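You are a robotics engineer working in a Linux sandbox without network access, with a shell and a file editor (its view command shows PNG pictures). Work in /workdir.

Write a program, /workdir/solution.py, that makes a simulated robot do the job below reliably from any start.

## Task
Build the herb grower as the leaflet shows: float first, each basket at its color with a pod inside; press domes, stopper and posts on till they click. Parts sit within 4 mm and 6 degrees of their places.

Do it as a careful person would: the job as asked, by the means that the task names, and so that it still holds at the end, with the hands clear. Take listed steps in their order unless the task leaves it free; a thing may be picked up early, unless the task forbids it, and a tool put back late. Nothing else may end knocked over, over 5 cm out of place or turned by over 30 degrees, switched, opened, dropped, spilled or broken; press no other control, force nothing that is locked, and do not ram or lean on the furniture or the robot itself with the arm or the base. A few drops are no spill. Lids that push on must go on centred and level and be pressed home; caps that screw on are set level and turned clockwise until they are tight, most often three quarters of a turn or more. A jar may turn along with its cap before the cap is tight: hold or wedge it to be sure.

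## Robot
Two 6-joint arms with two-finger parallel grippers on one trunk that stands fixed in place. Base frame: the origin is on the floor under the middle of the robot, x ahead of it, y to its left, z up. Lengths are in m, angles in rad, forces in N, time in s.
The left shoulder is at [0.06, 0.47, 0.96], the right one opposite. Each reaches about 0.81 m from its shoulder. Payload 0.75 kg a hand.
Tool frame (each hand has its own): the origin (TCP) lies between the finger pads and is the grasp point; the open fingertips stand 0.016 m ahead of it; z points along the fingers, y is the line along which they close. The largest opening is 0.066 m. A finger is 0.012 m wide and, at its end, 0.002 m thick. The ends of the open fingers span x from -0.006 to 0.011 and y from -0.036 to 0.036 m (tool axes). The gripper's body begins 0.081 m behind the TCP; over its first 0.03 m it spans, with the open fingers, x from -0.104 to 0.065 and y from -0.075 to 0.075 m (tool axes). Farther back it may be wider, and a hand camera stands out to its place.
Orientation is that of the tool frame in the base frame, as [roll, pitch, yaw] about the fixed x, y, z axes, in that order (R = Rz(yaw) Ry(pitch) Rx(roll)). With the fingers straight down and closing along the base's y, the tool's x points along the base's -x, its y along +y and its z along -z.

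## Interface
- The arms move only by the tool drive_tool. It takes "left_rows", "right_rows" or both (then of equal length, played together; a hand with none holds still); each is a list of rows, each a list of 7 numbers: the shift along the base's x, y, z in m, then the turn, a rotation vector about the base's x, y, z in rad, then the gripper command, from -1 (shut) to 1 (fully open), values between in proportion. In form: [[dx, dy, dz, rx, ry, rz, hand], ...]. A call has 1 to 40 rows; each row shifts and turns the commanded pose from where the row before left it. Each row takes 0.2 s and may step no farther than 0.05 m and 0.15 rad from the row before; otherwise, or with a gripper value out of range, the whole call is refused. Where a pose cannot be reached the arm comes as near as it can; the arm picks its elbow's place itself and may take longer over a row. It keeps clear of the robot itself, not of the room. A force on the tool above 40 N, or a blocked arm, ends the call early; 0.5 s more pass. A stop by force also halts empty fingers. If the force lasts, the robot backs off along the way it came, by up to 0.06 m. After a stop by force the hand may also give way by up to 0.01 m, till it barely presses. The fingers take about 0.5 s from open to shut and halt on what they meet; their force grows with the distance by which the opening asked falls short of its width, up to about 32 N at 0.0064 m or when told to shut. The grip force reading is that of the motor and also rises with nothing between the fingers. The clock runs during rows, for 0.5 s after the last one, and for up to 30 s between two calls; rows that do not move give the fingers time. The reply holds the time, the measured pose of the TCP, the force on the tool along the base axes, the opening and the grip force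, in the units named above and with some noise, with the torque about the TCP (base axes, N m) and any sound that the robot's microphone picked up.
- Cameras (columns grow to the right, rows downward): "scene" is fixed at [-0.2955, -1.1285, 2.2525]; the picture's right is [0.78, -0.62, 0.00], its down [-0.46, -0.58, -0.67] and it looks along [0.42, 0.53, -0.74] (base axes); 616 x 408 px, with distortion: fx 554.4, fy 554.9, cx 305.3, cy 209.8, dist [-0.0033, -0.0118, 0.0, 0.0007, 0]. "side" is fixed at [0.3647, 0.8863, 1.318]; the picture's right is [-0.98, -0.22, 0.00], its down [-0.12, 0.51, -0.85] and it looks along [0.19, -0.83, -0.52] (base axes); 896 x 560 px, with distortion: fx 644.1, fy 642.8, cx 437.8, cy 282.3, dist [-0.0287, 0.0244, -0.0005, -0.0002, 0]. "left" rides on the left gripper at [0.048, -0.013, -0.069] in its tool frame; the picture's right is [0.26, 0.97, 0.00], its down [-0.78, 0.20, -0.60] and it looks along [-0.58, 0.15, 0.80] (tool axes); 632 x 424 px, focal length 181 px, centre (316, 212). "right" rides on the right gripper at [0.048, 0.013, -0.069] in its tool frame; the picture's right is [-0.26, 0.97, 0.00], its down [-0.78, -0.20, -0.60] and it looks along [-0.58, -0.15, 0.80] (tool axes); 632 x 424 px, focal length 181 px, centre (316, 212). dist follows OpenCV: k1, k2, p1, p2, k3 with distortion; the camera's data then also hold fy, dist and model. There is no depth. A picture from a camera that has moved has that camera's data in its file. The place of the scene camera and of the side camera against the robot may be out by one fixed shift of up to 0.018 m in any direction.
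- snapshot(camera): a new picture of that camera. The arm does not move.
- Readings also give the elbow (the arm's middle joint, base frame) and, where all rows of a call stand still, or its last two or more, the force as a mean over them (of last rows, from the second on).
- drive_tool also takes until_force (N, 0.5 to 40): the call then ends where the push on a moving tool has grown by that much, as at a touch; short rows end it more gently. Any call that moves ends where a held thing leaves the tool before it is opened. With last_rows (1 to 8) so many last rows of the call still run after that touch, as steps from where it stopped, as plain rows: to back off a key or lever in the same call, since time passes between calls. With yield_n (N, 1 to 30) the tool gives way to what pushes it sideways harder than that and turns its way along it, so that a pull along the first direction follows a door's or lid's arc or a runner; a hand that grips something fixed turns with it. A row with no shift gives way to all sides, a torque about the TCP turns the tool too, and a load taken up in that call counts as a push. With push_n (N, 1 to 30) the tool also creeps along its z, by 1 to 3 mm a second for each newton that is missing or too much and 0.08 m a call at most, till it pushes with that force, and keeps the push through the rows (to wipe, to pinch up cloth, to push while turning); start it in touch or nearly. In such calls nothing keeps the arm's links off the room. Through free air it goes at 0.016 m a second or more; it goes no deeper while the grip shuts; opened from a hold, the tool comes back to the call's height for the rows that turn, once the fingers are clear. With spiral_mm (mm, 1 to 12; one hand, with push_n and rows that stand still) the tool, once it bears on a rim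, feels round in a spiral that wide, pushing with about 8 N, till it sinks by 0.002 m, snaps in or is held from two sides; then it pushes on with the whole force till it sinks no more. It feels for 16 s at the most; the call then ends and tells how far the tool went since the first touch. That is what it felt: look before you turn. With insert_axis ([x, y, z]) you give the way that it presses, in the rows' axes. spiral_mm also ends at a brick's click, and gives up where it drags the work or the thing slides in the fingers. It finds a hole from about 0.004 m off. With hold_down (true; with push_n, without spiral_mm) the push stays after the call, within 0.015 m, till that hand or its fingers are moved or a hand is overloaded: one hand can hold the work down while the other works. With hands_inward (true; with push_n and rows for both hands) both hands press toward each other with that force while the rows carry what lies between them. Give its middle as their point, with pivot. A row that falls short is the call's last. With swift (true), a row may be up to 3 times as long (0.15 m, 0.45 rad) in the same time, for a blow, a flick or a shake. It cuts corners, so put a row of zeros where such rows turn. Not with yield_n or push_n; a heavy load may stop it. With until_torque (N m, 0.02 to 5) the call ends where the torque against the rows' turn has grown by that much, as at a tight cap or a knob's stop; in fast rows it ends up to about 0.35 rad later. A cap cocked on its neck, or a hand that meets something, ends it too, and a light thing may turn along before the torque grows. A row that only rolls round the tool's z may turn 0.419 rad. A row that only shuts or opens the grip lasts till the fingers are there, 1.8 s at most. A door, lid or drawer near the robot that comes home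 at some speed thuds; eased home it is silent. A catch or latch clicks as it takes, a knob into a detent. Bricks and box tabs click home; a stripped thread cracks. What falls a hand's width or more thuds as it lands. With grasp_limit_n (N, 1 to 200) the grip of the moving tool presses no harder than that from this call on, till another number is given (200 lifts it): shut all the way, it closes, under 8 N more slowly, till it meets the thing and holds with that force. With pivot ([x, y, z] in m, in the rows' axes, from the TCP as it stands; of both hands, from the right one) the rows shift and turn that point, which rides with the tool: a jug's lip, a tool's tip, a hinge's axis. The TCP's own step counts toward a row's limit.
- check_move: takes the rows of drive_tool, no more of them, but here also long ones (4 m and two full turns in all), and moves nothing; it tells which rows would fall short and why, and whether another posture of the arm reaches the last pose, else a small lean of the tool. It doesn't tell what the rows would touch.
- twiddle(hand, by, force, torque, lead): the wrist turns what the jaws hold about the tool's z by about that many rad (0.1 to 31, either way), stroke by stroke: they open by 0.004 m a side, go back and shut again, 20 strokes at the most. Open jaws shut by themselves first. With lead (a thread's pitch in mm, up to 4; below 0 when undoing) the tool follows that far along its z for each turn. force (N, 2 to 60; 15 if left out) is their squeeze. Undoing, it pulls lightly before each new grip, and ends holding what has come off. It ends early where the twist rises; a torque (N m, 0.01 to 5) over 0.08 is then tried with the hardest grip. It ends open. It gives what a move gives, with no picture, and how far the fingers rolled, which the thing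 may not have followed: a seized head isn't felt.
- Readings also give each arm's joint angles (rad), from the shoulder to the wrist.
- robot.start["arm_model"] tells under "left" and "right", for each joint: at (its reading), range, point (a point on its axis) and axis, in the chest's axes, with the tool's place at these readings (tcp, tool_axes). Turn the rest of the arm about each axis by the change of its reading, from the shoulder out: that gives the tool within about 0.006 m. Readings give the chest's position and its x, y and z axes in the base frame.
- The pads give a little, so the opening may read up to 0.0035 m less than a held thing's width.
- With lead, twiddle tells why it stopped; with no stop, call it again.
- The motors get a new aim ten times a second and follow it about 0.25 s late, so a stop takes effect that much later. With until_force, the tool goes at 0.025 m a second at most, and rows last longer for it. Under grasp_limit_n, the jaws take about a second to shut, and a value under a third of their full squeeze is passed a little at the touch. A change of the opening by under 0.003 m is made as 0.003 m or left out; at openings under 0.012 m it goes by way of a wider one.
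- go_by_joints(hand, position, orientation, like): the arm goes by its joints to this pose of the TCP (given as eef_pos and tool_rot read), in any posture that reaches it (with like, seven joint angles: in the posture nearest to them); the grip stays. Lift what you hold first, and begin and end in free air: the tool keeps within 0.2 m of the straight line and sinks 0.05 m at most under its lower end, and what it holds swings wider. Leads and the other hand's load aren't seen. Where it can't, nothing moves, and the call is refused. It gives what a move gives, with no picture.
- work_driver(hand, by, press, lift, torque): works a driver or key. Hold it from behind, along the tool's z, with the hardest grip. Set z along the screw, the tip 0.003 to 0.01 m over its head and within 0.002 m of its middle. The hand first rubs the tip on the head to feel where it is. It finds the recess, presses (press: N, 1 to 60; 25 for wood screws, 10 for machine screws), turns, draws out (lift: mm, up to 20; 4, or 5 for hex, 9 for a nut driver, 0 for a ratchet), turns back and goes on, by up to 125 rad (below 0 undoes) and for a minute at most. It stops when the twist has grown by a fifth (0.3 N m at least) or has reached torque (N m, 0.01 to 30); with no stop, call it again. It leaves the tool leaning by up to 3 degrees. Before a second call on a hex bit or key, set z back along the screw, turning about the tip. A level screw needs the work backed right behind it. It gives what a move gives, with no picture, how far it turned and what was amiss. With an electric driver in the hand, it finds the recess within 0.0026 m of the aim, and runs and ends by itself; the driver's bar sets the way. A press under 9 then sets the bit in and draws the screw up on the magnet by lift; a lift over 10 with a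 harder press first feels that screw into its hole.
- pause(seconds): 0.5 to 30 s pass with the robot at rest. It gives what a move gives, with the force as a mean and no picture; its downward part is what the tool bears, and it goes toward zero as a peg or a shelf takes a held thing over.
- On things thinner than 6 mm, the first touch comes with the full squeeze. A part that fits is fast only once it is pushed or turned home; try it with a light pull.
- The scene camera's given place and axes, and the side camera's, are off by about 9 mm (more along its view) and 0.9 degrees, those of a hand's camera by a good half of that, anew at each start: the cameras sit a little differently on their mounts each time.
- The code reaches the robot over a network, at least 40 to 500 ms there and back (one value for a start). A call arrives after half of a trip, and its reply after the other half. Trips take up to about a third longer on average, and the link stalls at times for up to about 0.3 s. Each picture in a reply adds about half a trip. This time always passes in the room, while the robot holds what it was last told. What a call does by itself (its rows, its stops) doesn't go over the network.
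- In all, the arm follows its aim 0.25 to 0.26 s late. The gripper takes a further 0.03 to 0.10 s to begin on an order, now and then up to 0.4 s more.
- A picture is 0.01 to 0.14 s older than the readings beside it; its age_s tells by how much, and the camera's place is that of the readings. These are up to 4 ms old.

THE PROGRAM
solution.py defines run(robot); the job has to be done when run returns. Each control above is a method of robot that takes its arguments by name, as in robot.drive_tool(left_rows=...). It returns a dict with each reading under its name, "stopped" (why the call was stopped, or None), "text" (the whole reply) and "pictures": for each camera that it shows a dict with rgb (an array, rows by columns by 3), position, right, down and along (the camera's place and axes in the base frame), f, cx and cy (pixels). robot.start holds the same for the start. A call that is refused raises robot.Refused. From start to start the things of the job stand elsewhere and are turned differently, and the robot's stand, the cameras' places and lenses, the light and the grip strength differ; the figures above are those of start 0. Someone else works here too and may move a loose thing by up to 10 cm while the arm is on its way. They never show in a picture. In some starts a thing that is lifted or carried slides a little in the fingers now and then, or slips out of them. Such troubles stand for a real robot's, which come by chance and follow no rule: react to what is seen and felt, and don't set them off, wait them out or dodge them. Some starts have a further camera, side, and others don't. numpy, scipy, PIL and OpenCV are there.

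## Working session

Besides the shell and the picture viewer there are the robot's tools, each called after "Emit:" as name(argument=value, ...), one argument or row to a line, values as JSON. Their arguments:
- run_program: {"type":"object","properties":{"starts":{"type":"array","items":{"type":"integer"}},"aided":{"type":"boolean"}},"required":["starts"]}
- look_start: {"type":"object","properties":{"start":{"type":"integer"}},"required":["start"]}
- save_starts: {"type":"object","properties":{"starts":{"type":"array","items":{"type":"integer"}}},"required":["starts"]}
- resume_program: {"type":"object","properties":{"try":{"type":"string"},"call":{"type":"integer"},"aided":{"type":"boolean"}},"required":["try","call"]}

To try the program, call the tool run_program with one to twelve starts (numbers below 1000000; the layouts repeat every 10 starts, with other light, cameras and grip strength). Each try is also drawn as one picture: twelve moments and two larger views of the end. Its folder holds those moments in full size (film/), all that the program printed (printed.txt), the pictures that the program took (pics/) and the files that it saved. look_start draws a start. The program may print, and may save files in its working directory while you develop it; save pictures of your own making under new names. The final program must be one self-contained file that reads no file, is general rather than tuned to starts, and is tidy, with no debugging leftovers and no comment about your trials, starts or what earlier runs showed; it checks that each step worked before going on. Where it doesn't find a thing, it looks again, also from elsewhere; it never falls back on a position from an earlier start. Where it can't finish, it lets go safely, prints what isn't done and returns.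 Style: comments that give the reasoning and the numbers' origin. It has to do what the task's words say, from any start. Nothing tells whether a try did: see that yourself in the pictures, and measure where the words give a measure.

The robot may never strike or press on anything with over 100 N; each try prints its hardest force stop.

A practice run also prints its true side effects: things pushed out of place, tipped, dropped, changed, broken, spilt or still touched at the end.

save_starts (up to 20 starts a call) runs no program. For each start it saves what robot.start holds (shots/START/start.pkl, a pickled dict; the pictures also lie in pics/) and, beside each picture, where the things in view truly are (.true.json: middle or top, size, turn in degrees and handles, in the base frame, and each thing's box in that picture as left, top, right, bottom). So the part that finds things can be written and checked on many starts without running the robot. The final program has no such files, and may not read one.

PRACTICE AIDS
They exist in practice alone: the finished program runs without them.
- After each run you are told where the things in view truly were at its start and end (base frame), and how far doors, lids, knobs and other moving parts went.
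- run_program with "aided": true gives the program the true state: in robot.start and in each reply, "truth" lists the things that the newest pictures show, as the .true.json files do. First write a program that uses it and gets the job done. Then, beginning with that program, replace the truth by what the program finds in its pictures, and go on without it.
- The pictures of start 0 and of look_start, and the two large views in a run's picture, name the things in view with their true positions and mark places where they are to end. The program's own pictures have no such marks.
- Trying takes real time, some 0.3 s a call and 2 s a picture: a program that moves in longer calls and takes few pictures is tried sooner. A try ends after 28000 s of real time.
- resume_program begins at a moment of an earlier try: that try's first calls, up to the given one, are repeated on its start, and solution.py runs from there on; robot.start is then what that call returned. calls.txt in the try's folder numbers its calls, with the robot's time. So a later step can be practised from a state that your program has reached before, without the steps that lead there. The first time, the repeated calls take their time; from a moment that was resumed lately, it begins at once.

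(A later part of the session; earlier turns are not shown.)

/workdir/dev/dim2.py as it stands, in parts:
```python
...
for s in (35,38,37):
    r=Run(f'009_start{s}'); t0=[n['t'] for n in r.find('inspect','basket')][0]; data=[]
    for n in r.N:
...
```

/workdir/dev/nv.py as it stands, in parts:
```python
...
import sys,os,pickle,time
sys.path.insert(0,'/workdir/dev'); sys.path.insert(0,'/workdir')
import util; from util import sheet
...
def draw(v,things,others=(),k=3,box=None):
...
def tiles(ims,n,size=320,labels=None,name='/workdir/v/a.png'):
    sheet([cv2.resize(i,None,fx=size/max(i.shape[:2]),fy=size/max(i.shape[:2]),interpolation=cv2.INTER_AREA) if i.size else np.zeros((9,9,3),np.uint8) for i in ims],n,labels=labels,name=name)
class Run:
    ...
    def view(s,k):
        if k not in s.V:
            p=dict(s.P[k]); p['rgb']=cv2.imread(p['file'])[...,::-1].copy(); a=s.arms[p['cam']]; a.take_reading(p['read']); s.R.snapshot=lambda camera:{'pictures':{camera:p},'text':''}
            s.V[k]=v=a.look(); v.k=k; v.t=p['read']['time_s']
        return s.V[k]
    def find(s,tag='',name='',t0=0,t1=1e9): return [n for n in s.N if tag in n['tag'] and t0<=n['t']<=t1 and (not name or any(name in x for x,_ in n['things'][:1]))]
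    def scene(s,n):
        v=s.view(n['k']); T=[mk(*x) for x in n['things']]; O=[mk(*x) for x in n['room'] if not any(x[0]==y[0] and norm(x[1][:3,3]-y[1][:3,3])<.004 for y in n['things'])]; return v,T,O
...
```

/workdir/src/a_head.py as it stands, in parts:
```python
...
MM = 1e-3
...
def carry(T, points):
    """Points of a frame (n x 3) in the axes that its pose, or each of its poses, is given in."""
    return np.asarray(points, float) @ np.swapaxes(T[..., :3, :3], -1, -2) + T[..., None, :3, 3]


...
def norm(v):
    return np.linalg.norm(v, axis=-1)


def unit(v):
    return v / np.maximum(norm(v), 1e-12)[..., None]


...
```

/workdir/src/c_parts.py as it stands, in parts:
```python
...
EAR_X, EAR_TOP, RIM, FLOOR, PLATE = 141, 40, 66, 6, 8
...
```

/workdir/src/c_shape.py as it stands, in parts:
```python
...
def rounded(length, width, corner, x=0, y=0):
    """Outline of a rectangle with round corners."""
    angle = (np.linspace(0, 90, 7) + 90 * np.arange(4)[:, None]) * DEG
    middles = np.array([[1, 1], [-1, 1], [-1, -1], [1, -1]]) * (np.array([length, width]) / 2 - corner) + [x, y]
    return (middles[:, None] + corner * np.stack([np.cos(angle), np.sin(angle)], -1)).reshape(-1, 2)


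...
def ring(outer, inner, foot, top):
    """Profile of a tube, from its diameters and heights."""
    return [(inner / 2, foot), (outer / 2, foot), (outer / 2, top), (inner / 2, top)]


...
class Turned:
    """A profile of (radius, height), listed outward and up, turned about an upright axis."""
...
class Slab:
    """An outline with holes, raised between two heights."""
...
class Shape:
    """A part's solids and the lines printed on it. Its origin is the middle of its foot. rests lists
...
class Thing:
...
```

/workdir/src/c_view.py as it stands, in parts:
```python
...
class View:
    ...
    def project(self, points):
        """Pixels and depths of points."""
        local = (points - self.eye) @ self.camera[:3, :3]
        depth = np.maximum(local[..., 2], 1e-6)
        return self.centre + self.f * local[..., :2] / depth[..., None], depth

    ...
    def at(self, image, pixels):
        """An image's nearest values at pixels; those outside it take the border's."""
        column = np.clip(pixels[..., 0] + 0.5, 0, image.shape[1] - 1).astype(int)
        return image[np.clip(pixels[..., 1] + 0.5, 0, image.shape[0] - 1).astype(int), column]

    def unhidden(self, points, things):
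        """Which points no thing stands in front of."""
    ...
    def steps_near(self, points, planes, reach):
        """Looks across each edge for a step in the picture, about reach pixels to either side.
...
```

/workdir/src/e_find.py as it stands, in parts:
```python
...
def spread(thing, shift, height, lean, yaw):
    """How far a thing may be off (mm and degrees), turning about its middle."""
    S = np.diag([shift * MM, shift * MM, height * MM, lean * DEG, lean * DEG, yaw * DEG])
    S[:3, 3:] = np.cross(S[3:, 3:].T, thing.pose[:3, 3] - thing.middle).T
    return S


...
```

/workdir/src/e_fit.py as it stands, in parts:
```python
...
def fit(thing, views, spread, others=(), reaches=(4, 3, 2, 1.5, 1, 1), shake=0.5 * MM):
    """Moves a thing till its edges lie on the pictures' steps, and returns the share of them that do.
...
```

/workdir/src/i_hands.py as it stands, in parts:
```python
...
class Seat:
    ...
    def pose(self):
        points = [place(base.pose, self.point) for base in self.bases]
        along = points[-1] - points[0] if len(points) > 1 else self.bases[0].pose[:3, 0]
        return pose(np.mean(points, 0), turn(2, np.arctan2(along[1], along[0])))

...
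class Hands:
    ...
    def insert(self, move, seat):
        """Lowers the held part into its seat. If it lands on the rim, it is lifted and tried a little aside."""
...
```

```bash
cd /workdir && cat > dev/dim3.py <<'E'
import sys; sys.path.insert(0,'/workdir/dev')
from nv import *
def trough(L=260,W=110,c=11,l=249,w=99,ci=6,rim=66,foot=2,gx=103,gy=22,go=35.5,gi=30,gz=40,ex=141.5,ez=50,eo=26,ei=10,ef=2):
    return Shape(Slab(foot,rim,rounded(L,W,c),rounded(l,w,ci)),Turned(ring(go,gi,FLOOR,gz),gx,gy),*[Turned(ring(eo,ei,ef,ez),x) for x in(-ex,ex)],hidden=[Slab(0,FLOOR,rounded(256,106,9))])
S=trough(); sets=[]
for s in (30,31,32,33,35,36,37,38,39):
    r=Run(f'009_start{s}'); N=r.find('inspect','trough')
    for a,b in zip(N[::2],N[1::2]):
        v,T,O=r.scene(a); t=Thing('trough',S,['white'],T[0].pose); V=[r.view(a['k']),r.view(b['k'])]; O=[o for o in O if o.name!='trough']
        if V[0] is V[1]: V[1]=r.view(b['k']-1)
        e=fit(t,V,spread(t,3,3,.3,2),O,reaches=(4,3,2,1.5,1,1,1))
        if e>.68: sets.append((s,t,V,O,e))
print([(s,round(e,2)) for s,_,_,_,e in sets])
pickle.dump([(s,t.pose,[v.k for v in V],[(o.name,o.pose) for o in O]) for s,t,V,O,e in sets],open('/tmp/sets.pkl','wb'))
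a=np.arange(40)*np.pi/20; c=np.c_[np.cos(a),np.sin(a),0*a]; tg=np.c_[-np.sin(a),np.cos(a),0*a]
def circ(x0,zs,hide=True):
  best=[]
  for z0 in zs:
    x=np.array([x0[0],x0[1],z0,x0[2]],float)
    for reach in(3,2,1.5,1,1):
        H=np.eye(4)*1e-2;g=np.zeros(4);tot=0;good=0
        for s,t,V,O,e in sets:
          wall=Thing('w',WALL,[],t.pose)
          for v in V:
            p=carry(t.pose,(c*x[3]+x[:3])*MM); pl=np.cross(tg@t.pose[:3,:3].T,unit(p-v.eye))
            k=(v.at(v.clear,v.project(p)[0])>0)&(v.project(p)[1]>.03)&(norm(pl)>.2)&v.unhidden(p,O+[wall])
            if k.sum()<10: continue
            pl=unit(pl); off,sure,sc=v.steps_near(p[k],pl[k],reach); l=pl@t.pose[:3,:3]
            J=np.c_[l,(l*c).sum(1)][k]*sc[:,None]*MM
            w=sure/(1+(off/(.6*reach))**2); H+=J.T@(w[:,None]*J); g+=J.T@(w*off); tot+=k.sum(); good+=(sure*(abs(off)<.6)).sum()
        x=x+np.linalg.solve(H,g)
    best.append((round(float(good/max(tot,1)),2),x.round(1).tolist(),int(tot)))
  return sorted(best)[::-1][:3]
WALL=Shape(Slab(2,66,rounded(260,110,11),rounded(249,99,6)))
print('ear+',circ((141,0,13),(40,46,52))); print('ear-',circ((-141,0,13),(40,46,52)))
print('hole+',circ((141,0,5),(46,50))); print('hole-',circ((-141,0,6.5),(46,50)))
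print('guide out',circ((103,22,17.7),(30,36,42,48))); print('guide in',circ((103,22,15),(30,36,42,48)))
tiles([draw(v,[t],O,box=10) for s,t,V,O,e in sets[::len(sets)//3+1] for v in V],3,620)
E
python dev/dim3.py
```

```text
[(30, np.float64(0.79)), (30, np.float64(0.75)), (30, np.float64(0.78)), (30, np.float64(0.79)), (30, np.float64(0.74)), (30, np.float64(0.78)), (30, np.float64(0.78)), (31, np.float64(0.79)), (31, np.float64(0.7)), (31, np.float64(0.8)), (32, np.float64(0.76)), (32, np.float64(0.84)), (32, np.float64(0.72)), (32, np.float64(0.73)), (32, np.float64(0.72)), (33, np.float64(0.83)), (33, np.float64(0.86)), (35, np.float64(0.84)), (35, np.float64(0.8)), (36, np.float64(0.82)), (36, np.float64(0.72)), (36, np.float64(0.75)), (36, np.float64(0.68)), (36, np.float64(0.73)), (36, np.float64(0.74)), (37, np.float64(0.85)), (37, np.float64(0.72)), (38, np.float64(0.78)), (39, np.float64(0.77))]
ear+ [(0.68, [140.5, -0.1, 50.5, 13.5], 411), (0.35, [142.2, -0.0, 48.9, 12.5], 408), (0.22, [140.6, -0.1, 39.6, 13.8], 114)]
ear- [(0.79, [-140.9, -0.1, 50.3, 13.4], 471), (0.78, [-140.9, -0.1, 50.3, 13.4], 471), (0.37, [-139.1, 0.0, 37.1, 14.5], 282)]
hole+ [(0.55, [141.0, 0.2, 49.0, 4.5], 500), (0.49, [140.6, -0.5, 50.1, 4.8], 521)]
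hole- [(0.83, [-140.4, -0.1, 49.4, 5.2], 396), (0.82, [-140.2, -0.1, 49.6, 5.2], 397)]
guide out [(0.46, [103.0, 22.1, 40.9, 17.3], 1383), (0.38, [103.2, 23.1, 36.8, 17.0], 1347), (0.32, [103.1, 21.6, 46.8, 17.3], 1429)]
guide in [(0.58, [102.8, 21.5, 38.2, 14.1], 1374), (0.43, [103.4, 22.7, 40.4, 15.7], 1368), (0.3, [104.4, 21.8, 32.6, 15.1], 1309)]
```

View /workdir/v/a.png

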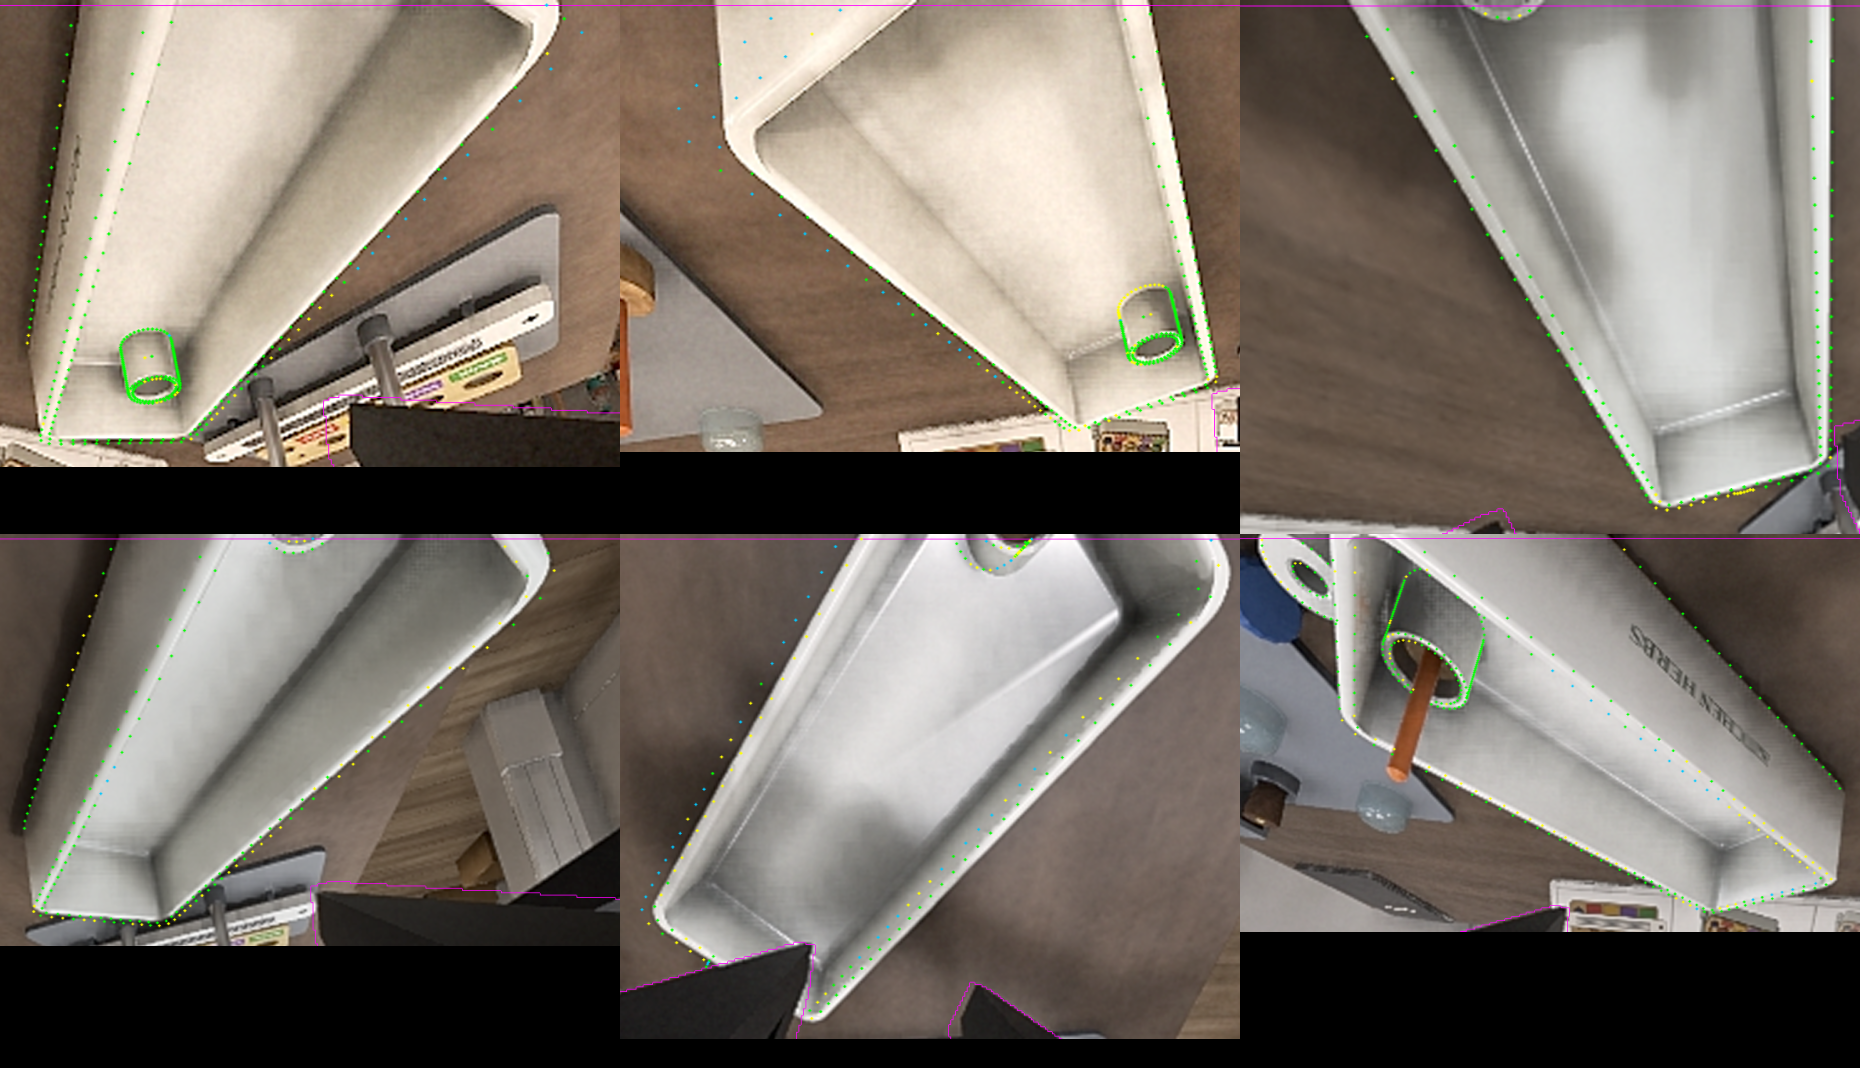

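```bash
cd /workdir && python dev/tr.py 009_start38 2545 2750 lamp trough "" | grep -v "\] \(held\|hover\|inspect\|line up\|measure\)" | sed -E 's/first [0-9.]+ [0-9.]+//' | cut -c1-175 | head -48; echo; python dev/tr.py 009_start38 1630 1700 dome "basket" "" | grep -v "\] \(held\|hover\|inspect\|line up\|measure\)" | sed -E 's/first [0-9.]+ [0-9.]+//' | cut -c1-175 | head -40
```

```text
2547 ===== lamp bar   TRUE 4.4 -282.5 -5 yaw 175 tilt 0 z[760, 775]
2557 locate lamp bar 0.92 0.47 lean 0.43 [521.4 479.9 764.9] [0.1 0.1 1.2]   TRUE 4.4 -282.5 -5 yaw 175 tilt 0 z[760, 775]
2557 pick lamp bar left 1.02   TRUE 4.4 -282.5 -5 yaw 175 tilt 0 z[760, 775]
2566 confirm deck 0.93 0.2 [-0.6 -0.4  0.4] [0. 0. 0.]   TRUE 4.4 -282.5 -5 yaw 175 tilt 0 z[760, 775]
2566 confirm post 0.68 0.3 [-0.4 -1.7  0.4] [0.3 0.3 0. ]   TRUE 4.4 -282.5 -5 yaw 175 tilt 0 z[760, 775]
2566 pick lamp bar left 1.02   TRUE 4.4 -282.5 -5 yaw 175 tilt 0 z[760, 775]
2575 confirm deck 0.93 0.2 [-0.1 -0.2 -0.8] [0.  0.  0.2]   TRUE 4.4 -282.5 -5 yaw 175 tilt 0 z[760, 775]
2575 confirm post 0.75 0.3 [ 0.8  0.4 -0.5] [-0.2  0.2 -0.3]   TRUE 4.4 -282.5 -5 yaw 175 tilt 0 z[760, 775]
2575 pick lamp bar left 1.02   TRUE 4.4 -282.5 -5 yaw 175 tilt 0 z[760, 775]
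2581 confirm lamp bar 0.91 0.2 [-0.9 -0.7 -0.2] [0. 0. 0.]   TRUE 4.4 -282.5 -5 yaw 175 tilt 0 z[760, 775]
2583 down [0.8 0.1 2.8 2.1 2.8 1.5] tilt 10.0   TRUE 4.4 -282.5 -5 yaw 175 tilt 0 z[760, 775]
2584 down [ 0.6  0.4  1.8 -1.2 -4.4 -0.5] tilt 10.0   TRUE 4.4 -282.5 -5 yaw 175 tilt 0 z[760, 775]
2586 shut lamp bar 39.3 40.0 31.0 [ 0.4  0.7  1.5  4.1 -2.2  0.2]   TRUE 4.6 -280.5 -5 yaw 175 tilt 0 z[760, 776]
2588 in hand lamp bar 0 0.89 0.27  [-0.2 -1.1  0.5] [-0.2  0.   0.2] w 39.3   TRUE 3.5 -281.4 50 yaw 175 tilt 0 z[815, 831]
2588 place lamp bar left True 0.95   TRUE 3.5 -281.4 50 yaw 175 tilt 0 z[815, 831]
2593 in hand lamp bar 0 0.82 0.29  [-0.1 -0.1 -0.2] [ 0.2  0.1 -0.1] w 39.3   TRUE 68.7 -7.0 201 yaw -180 tilt 1 z[966, 982]
2593 confirm deck 0.68 0.2 [ 0.2 -1.3 -0.8] [ 0.   0.  -0.5]   TRUE 68.7 -7.0 201 yaw -180 tilt 1 z[966, 982]
2596 above (0, 0) [-0.2  0.5 23.  -2.6 -4.   2.1] tilt 9.96   TRUE -0.9 1.1 177 yaw -180 tilt 1 z[940, 959]
2598 lower 10.5 12.49 [ 0.3  0.5 11.6 -1.6 -5.6 -1.3] [2.6, -2.8, 5.9]   TRUE -0.9 1.1 165 yaw -180 tilt 1 z[930, 946]
2599 lower 3.75 14.81 [  3.1  -0.7  11.3  -7.9 -22.9  -2. ] [11.8, -6.1, 15.3]   TRUE -3.8 2.3 165 yaw -180 tilt 1 z[930, 946]
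2599 short 14.81   TRUE -3.8 2.3 165 yaw -180 tilt 1 z[930, 946]
2603 in hand lamp bar 0 0.8 0.25  [-0.6 -0.3 -0.9] [ 1.7  0.7 -0.1] w 39.3   TRUE 80.4 -56.2 227 yaw -180 tilt 1 z[989, 1011]
2603 confirm deck 0.6 0.2 [-0.4  0.3  0.2] [0.  0.  0.1]   TRUE 80.4 -56.2 227 yaw -180 tilt 1 z[989, 1011]
2610 above (0, 0) [  1.1  -0.5  28.9  -5.  -13.5   0. ] tilt 10.79   TRUE -0.9 1.1 182 yaw -180 tilt 1 z[947, 963]
2612 lower 10.5 34.66 [  4.3  -1.8  28.7 -19.6 -39.5   1. ] [9.4, -5.1, 22.4]   TRUE -3.7 3.3 182 yaw -180 tilt 0 z[947, 963]
2612 short 34.66   TRUE -3.7 3.3 182 yaw -180 tilt 0 z[947, 963]
2615 in hand lamp bar 0 0.71 0.2  [-0.5 -0.7 -1.1] [ 3.2  0.5 -0.4] w 39.3   TRUE 36.4 21.4 193 yaw -176 tilt 2 z[953, 980]
2615 confirm deck 0.63 0.2 [-1.2 -2.5  0.2] [ 0.   0.  -0.5]   TRUE 36.4 21.4 193 yaw -176 tilt 2 z[953, 980]
2622 above (1.5, 0) [-0.  -0.8 21.1 -2.8 -2.1  1.9] tilt 12.08   TRUE -21.1 -5.6 173 yaw -176 tilt 6 z[924, 969]
2624 lower 10.5 11.57 [-0.4 -0.5 10.6  3.1  6.8 -3.5] [0.2, -0.7, 4.3]   TRUE -21.1 -6.6 163 yaw -177 tilt 11 z[901, 972]
2625 lower 3.75 5.11 [ 0.3  0.2  5.1  2.8  0.4 -2.1] [20.9, -13.9, 1.6]   TRUE -21.1 -6.6 158 yaw -177 tilt 13 z[888, 973]
2627 lower -3.0 -4.32 [-0.7  1.3 -4.9  4.4  4.3 -5.7] [3.3, -2.8, 3.8]   TRUE -20.1 -7.6 148 yaw -178 tilt 17 z[867, 975]
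2628 lower -6.0 -6.77 [-0.9  1.4 -7.2  2.9  3.2 -2.3] [4.7, -2.7, 4.2]   TRUE -19.1 -7.7 146 yaw -178 tilt 18 z[862, 975]
2628 in hand lamp bar 0 0.67 0.12  [ 2.9 -1.   6.5] [ 3.2 -0.6  1.2] w 39.3   TRUE -19.1 -7.7 146 yaw -178 tilt 18 z[862, 975]
2628 short -13.26   TRUE -19.1 -7.7 146 yaw -178 tilt 18 z[862, 975]
2640   weak lamp bar 0.5 0.11 [582.8 239.5 770.6]   TRUE -22.8 -47.6 49 yaw 171 tilt 0 z[814, 829]
2640   weak lamp bar 0.49 0.08 [547.9 200.2 933.4]   TRUE -22.8 -47.6 49 yaw 171 tilt 0 z[814, 829]
2640   weak lamp bar 0.45 0.1 [622.2 235.3 765.1]   TRUE -22.8 -47.6 49 yaw 171 tilt 0 z[814, 829]
2640   weak lamp bar 0.39 0.11 [624.3 235.4 767.5]   TRUE -22.8 -47.6 49 yaw 171 tilt 0 z[814, 829]
2640   weak lamp bar 0.43 0.03 [594.5 239.3 765.6]   TRUE -22.8 -47.6 49 yaw 171 tilt 0 z[814, 829]
2654   weak lamp bar 0.64 0.19 [807.5 291.2 758.2]   TRUE -22.8 -47.6 49 yaw 171 tilt 0 z[814, 829]
2654   weak lamp bar 0.64 0.18 [807.9 289.1 757.8]   TRUE -22.8 -47.6 49 yaw 171 tilt 0 z[814, 829]
2654   weak lamp bar 0.62 0.18 [807.5 288.8 757.9]   TRUE -22.8 -47.6 49 yaw 171 tilt 0 z[814, 829]
2654   weak lamp bar 0.63 0.15 [807.1 287.7 758.3]   TRUE -22.8 -47.6 49 yaw 171 tilt 0 z[814, 829]
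2654   weak lamp bar 0.51 0.08 [546.8 194.1 926.1]   TRUE -22.8 -47.6 49 yaw 171 tilt 0 z[814, 829]
2746   weak lamp bar 0.56 0.18 [800.2 206.2 759.9]   TRUE -22.8 -47.6 49 yaw 171 tilt 0 z[814, 829]
2746   weak lamp bar 0.54 0.18 [799.  207.1 761.1]   TRUE -22.8 -47.6 49 yaw 171 tilt 0 z[814, 829]
2746   weak lamp bar 0.45 0.05 [550.2 194.  919.9]   TRUE -22.8 -47.6 49 yaw 171 tilt 0 z[814, 829]

1631 confirm dome 0.78 0.56 [0.3 0.5 0. ] [ 0.   0.  -1.2]   TRUE [ 0.  0. 33.] tilt 0 at [651. 199. 834.]
1634 down [-0.  -0.6 -1.4 -0.7 -0.4  0.7] tilt 0.0   TRUE [ 0.  0. 33.] tilt 0 at [651. 199. 834.]
1636 shut dome 40.6 40.2 11.4 [ 0.4 -1.1 -1.4 -3.9 -2.8  0.7]   TRUE [ 0.  0. 33.] tilt 0 at [651. 199. 834.]
1639 in hand dome 0 0.75 0.4  [-0.2 -0.3  0.3] [ 0.3  0.6 -0. ] w 40.6   TRUE [ 0.  0. 33.] tilt 0 at [651. 199. 834.]
1639 place dome left True 0.83   TRUE [ 0.  0. 33.] tilt 0 at [651. 199. 834.]
1645 in hand dome 9 0.77 0.14  [0.2 0.2 3.4] [-1.  -5.5 -0.1] w 40.6   TRUE [ 0.  0. 33.] tilt 0 at [651. 199. 834.]
1645 confirm deck 0.94 0.2 [-0.6 -0.1 -1.3] [ 0.   0.  -0.1]   TRUE [ 0.  0. 33.] tilt 0 at [651. 199. 834.]
1645 confirm yellow basket 0.95 0.61 [ 0.4  0.1 -0. ] [ 0.   0.  -0.7]   TRUE [ 0.  0. 33.] tilt 0 at [651. 199. 834.]
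1650 above (0, 0) [-0.9  0.3 16.8  3.2  5.2 -2. ] tilt 5.38   TRUE [ 0.  0. 33.] tilt 0 at [651. 199. 834.]
1652 lower 6.0 7.91 [-0.9 -0.   7.9 -2.2 -5.6 -3.3] [5.4, -2.5, 6.0]   TRUE [ 0.  0. 33.] tilt 0 at [651. 199. 834.]
1653 lower -3.0 4.64 [  0.3  -0.7   4.6  -7.3 -14.5  -1.8] [-9.1, 4.5, 9.1]   TRUE [ 0.  0. 33.] tilt 0 at [651. 199. 834.]
1655 press 4.5 [-0.2  0.2 -1.3 -2.  -1.1  1.7] [10.5, -7.3, 10.7] 40.3   TRUE [ 0.  0. 33.] tilt 0 at [651. 199. 834.]
1656 short 3.54   TRUE [ 0.  0. 33.] tilt 0 at [651. 199. 834.]
1664 confirm deck 0.92 0.2 [ 0.2  0.1 -0.1] [0.  0.  0.2]   TRUE [ 0.  0. 33.] tilt 0 at [651. 199. 834.]
1664   [198] push   TRUE [ 0.  0. 33.] tilt 0 at [651. 199. 834.]
1668 lower 2.0 7.86 [ 1.  -3.1  7.9 -8.9 -7.7  0.5] [9.4, -6.6, 9.8]   TRUE [ 0.  0. 33.] tilt 0 at [651. 199. 834.]
1669 press 6 [ 0.4 -0.3 -0.3 -2.5 -4.3  0. ] [-12.0, 6.3, 11.0] 0.0   TRUE [ 0.  0. 33.] tilt 0 at [651. 199. 834.]
1670 press 11 [ 0.9 -0.3 -0.6 -3.4 -3.8  0.1] [-11.0, 7.4, 16.0] 0.0   TRUE [ 0.  0. 33.] tilt 0 at [651. 199. 834.]
1672 press 16 [ 1.6 -0.8 -0.8 -3.5 -6.1  0.1] [17.4, -9.7, 27.9] 0.0   TRUE [ 0.  0. 33.] tilt 0 at [651. 199. 834.]
1673 press 21 [  2.4  -0.7  -1.3  -3.8 -10.5  -0.2] [15.8, -9.7, 34.6] 0.0   TRUE [ 0.  0. 33.] tilt 0 at [651. 199. 834.]
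1674    ! 796 stopped in row 2 (left hand): the force on the tool passed its limit at 40 N (the readings are from after the s   TRUE [ 0.  0. 33.] tilt 0 at [651. 199. 834.]
1674 press 26 [  2.3  -1.6  -1.1  -5.8 -14.   -2.2] [7.6, -4.3, 2.5] 0.0   TRUE [ 0.  0. 33.] tilt 0 at [651. 199. 834.]
1675 pushed dome False [  3.3  -4.6   6.8 -14.7 -21.7  -1.7]   TRUE [ 0.  0. 33.] tilt 0 at [651. 199. 834.]
1677 TROUBLE the dome does not click   TRUE [ 0.  0. 33.] tilt 0 at [651. 199. 834.]
1684 confirm deck 0.96 0.2 [-0.3 -0.4  0.4] [ 0.   0.  -0.1]   TRUE [ 0.  0. 33.] tilt 0 at [651. 199. 834.]
1684   weak dome 0.84 0.13 [549.  191.5 834.1]   TRUE [ 0.  0. 33.] tilt 0 at [651. 199. 834.]
1684   weak dome 0.73 0.15 [548.8 182.3 835.7]   TRUE [ 0.  0. 33.] tilt 0 at [651. 199. 834.]
1684   weak dome 0.0 0.0 [537.7 181.2 759.7]   TRUE [ 0.  0. 33.] tilt 0 at [651. 199. 834.]
1684   weak dome 0.0 0.0 [525.7 175.2 724.5]   TRUE [ 0.  0. 33.] tilt 0 at [651. 199. 834.]
1684   weak dome 0.0 0.0 [537.7 178.2 793.5]   TRUE [ 0.  0. 33.] tilt 0 at [651. 199. 834.]
1684   weak dome 0.0 0.0 [585.7 214.2 793.5]   TRUE [ 0.  0. 33.] tilt 0 at [651. 199. 834.]
1699   weak dome 0.75 0.05 [548.7 189.3 831.6]   TRUE [ 0.  0. 33.] tilt 0 at [651. 199. 834.]
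1699   weak dome 0.42 0.18 [407.6  34.5 762. ]   TRUE [ 0.  0. 33.] tilt 0 at [651. 199. 834.]
1699   weak dome 0.57 0.0 [685.4 160.2 725.2]   TRUE [ 0.  0. 33.] tilt 0 at [651. 199. 834.]
1699   weak dome 0.27 0.22 [625.5  37.1 829.6]   TRUE [ 0.  0. 33.] tilt 0 at [651. 199. 834.]
1699   weak dome 0.45 0.0 [397.1  30.  726.1]   TRUE [ 0.  0. 33.] tilt 0 at [651. 199. 834.]
1699   weak dome 0.42 0.0 [680.8 161.8 757.5]   TRUE [ 0.  0. 33.] tilt 0 at [651. 199. 834.]
1699   weak dome 0.21 0.13 [606.8  37.6 801.8]   TRUE [ 0.  0. 33.] tilt 0 at [651. 199. 834.]
```

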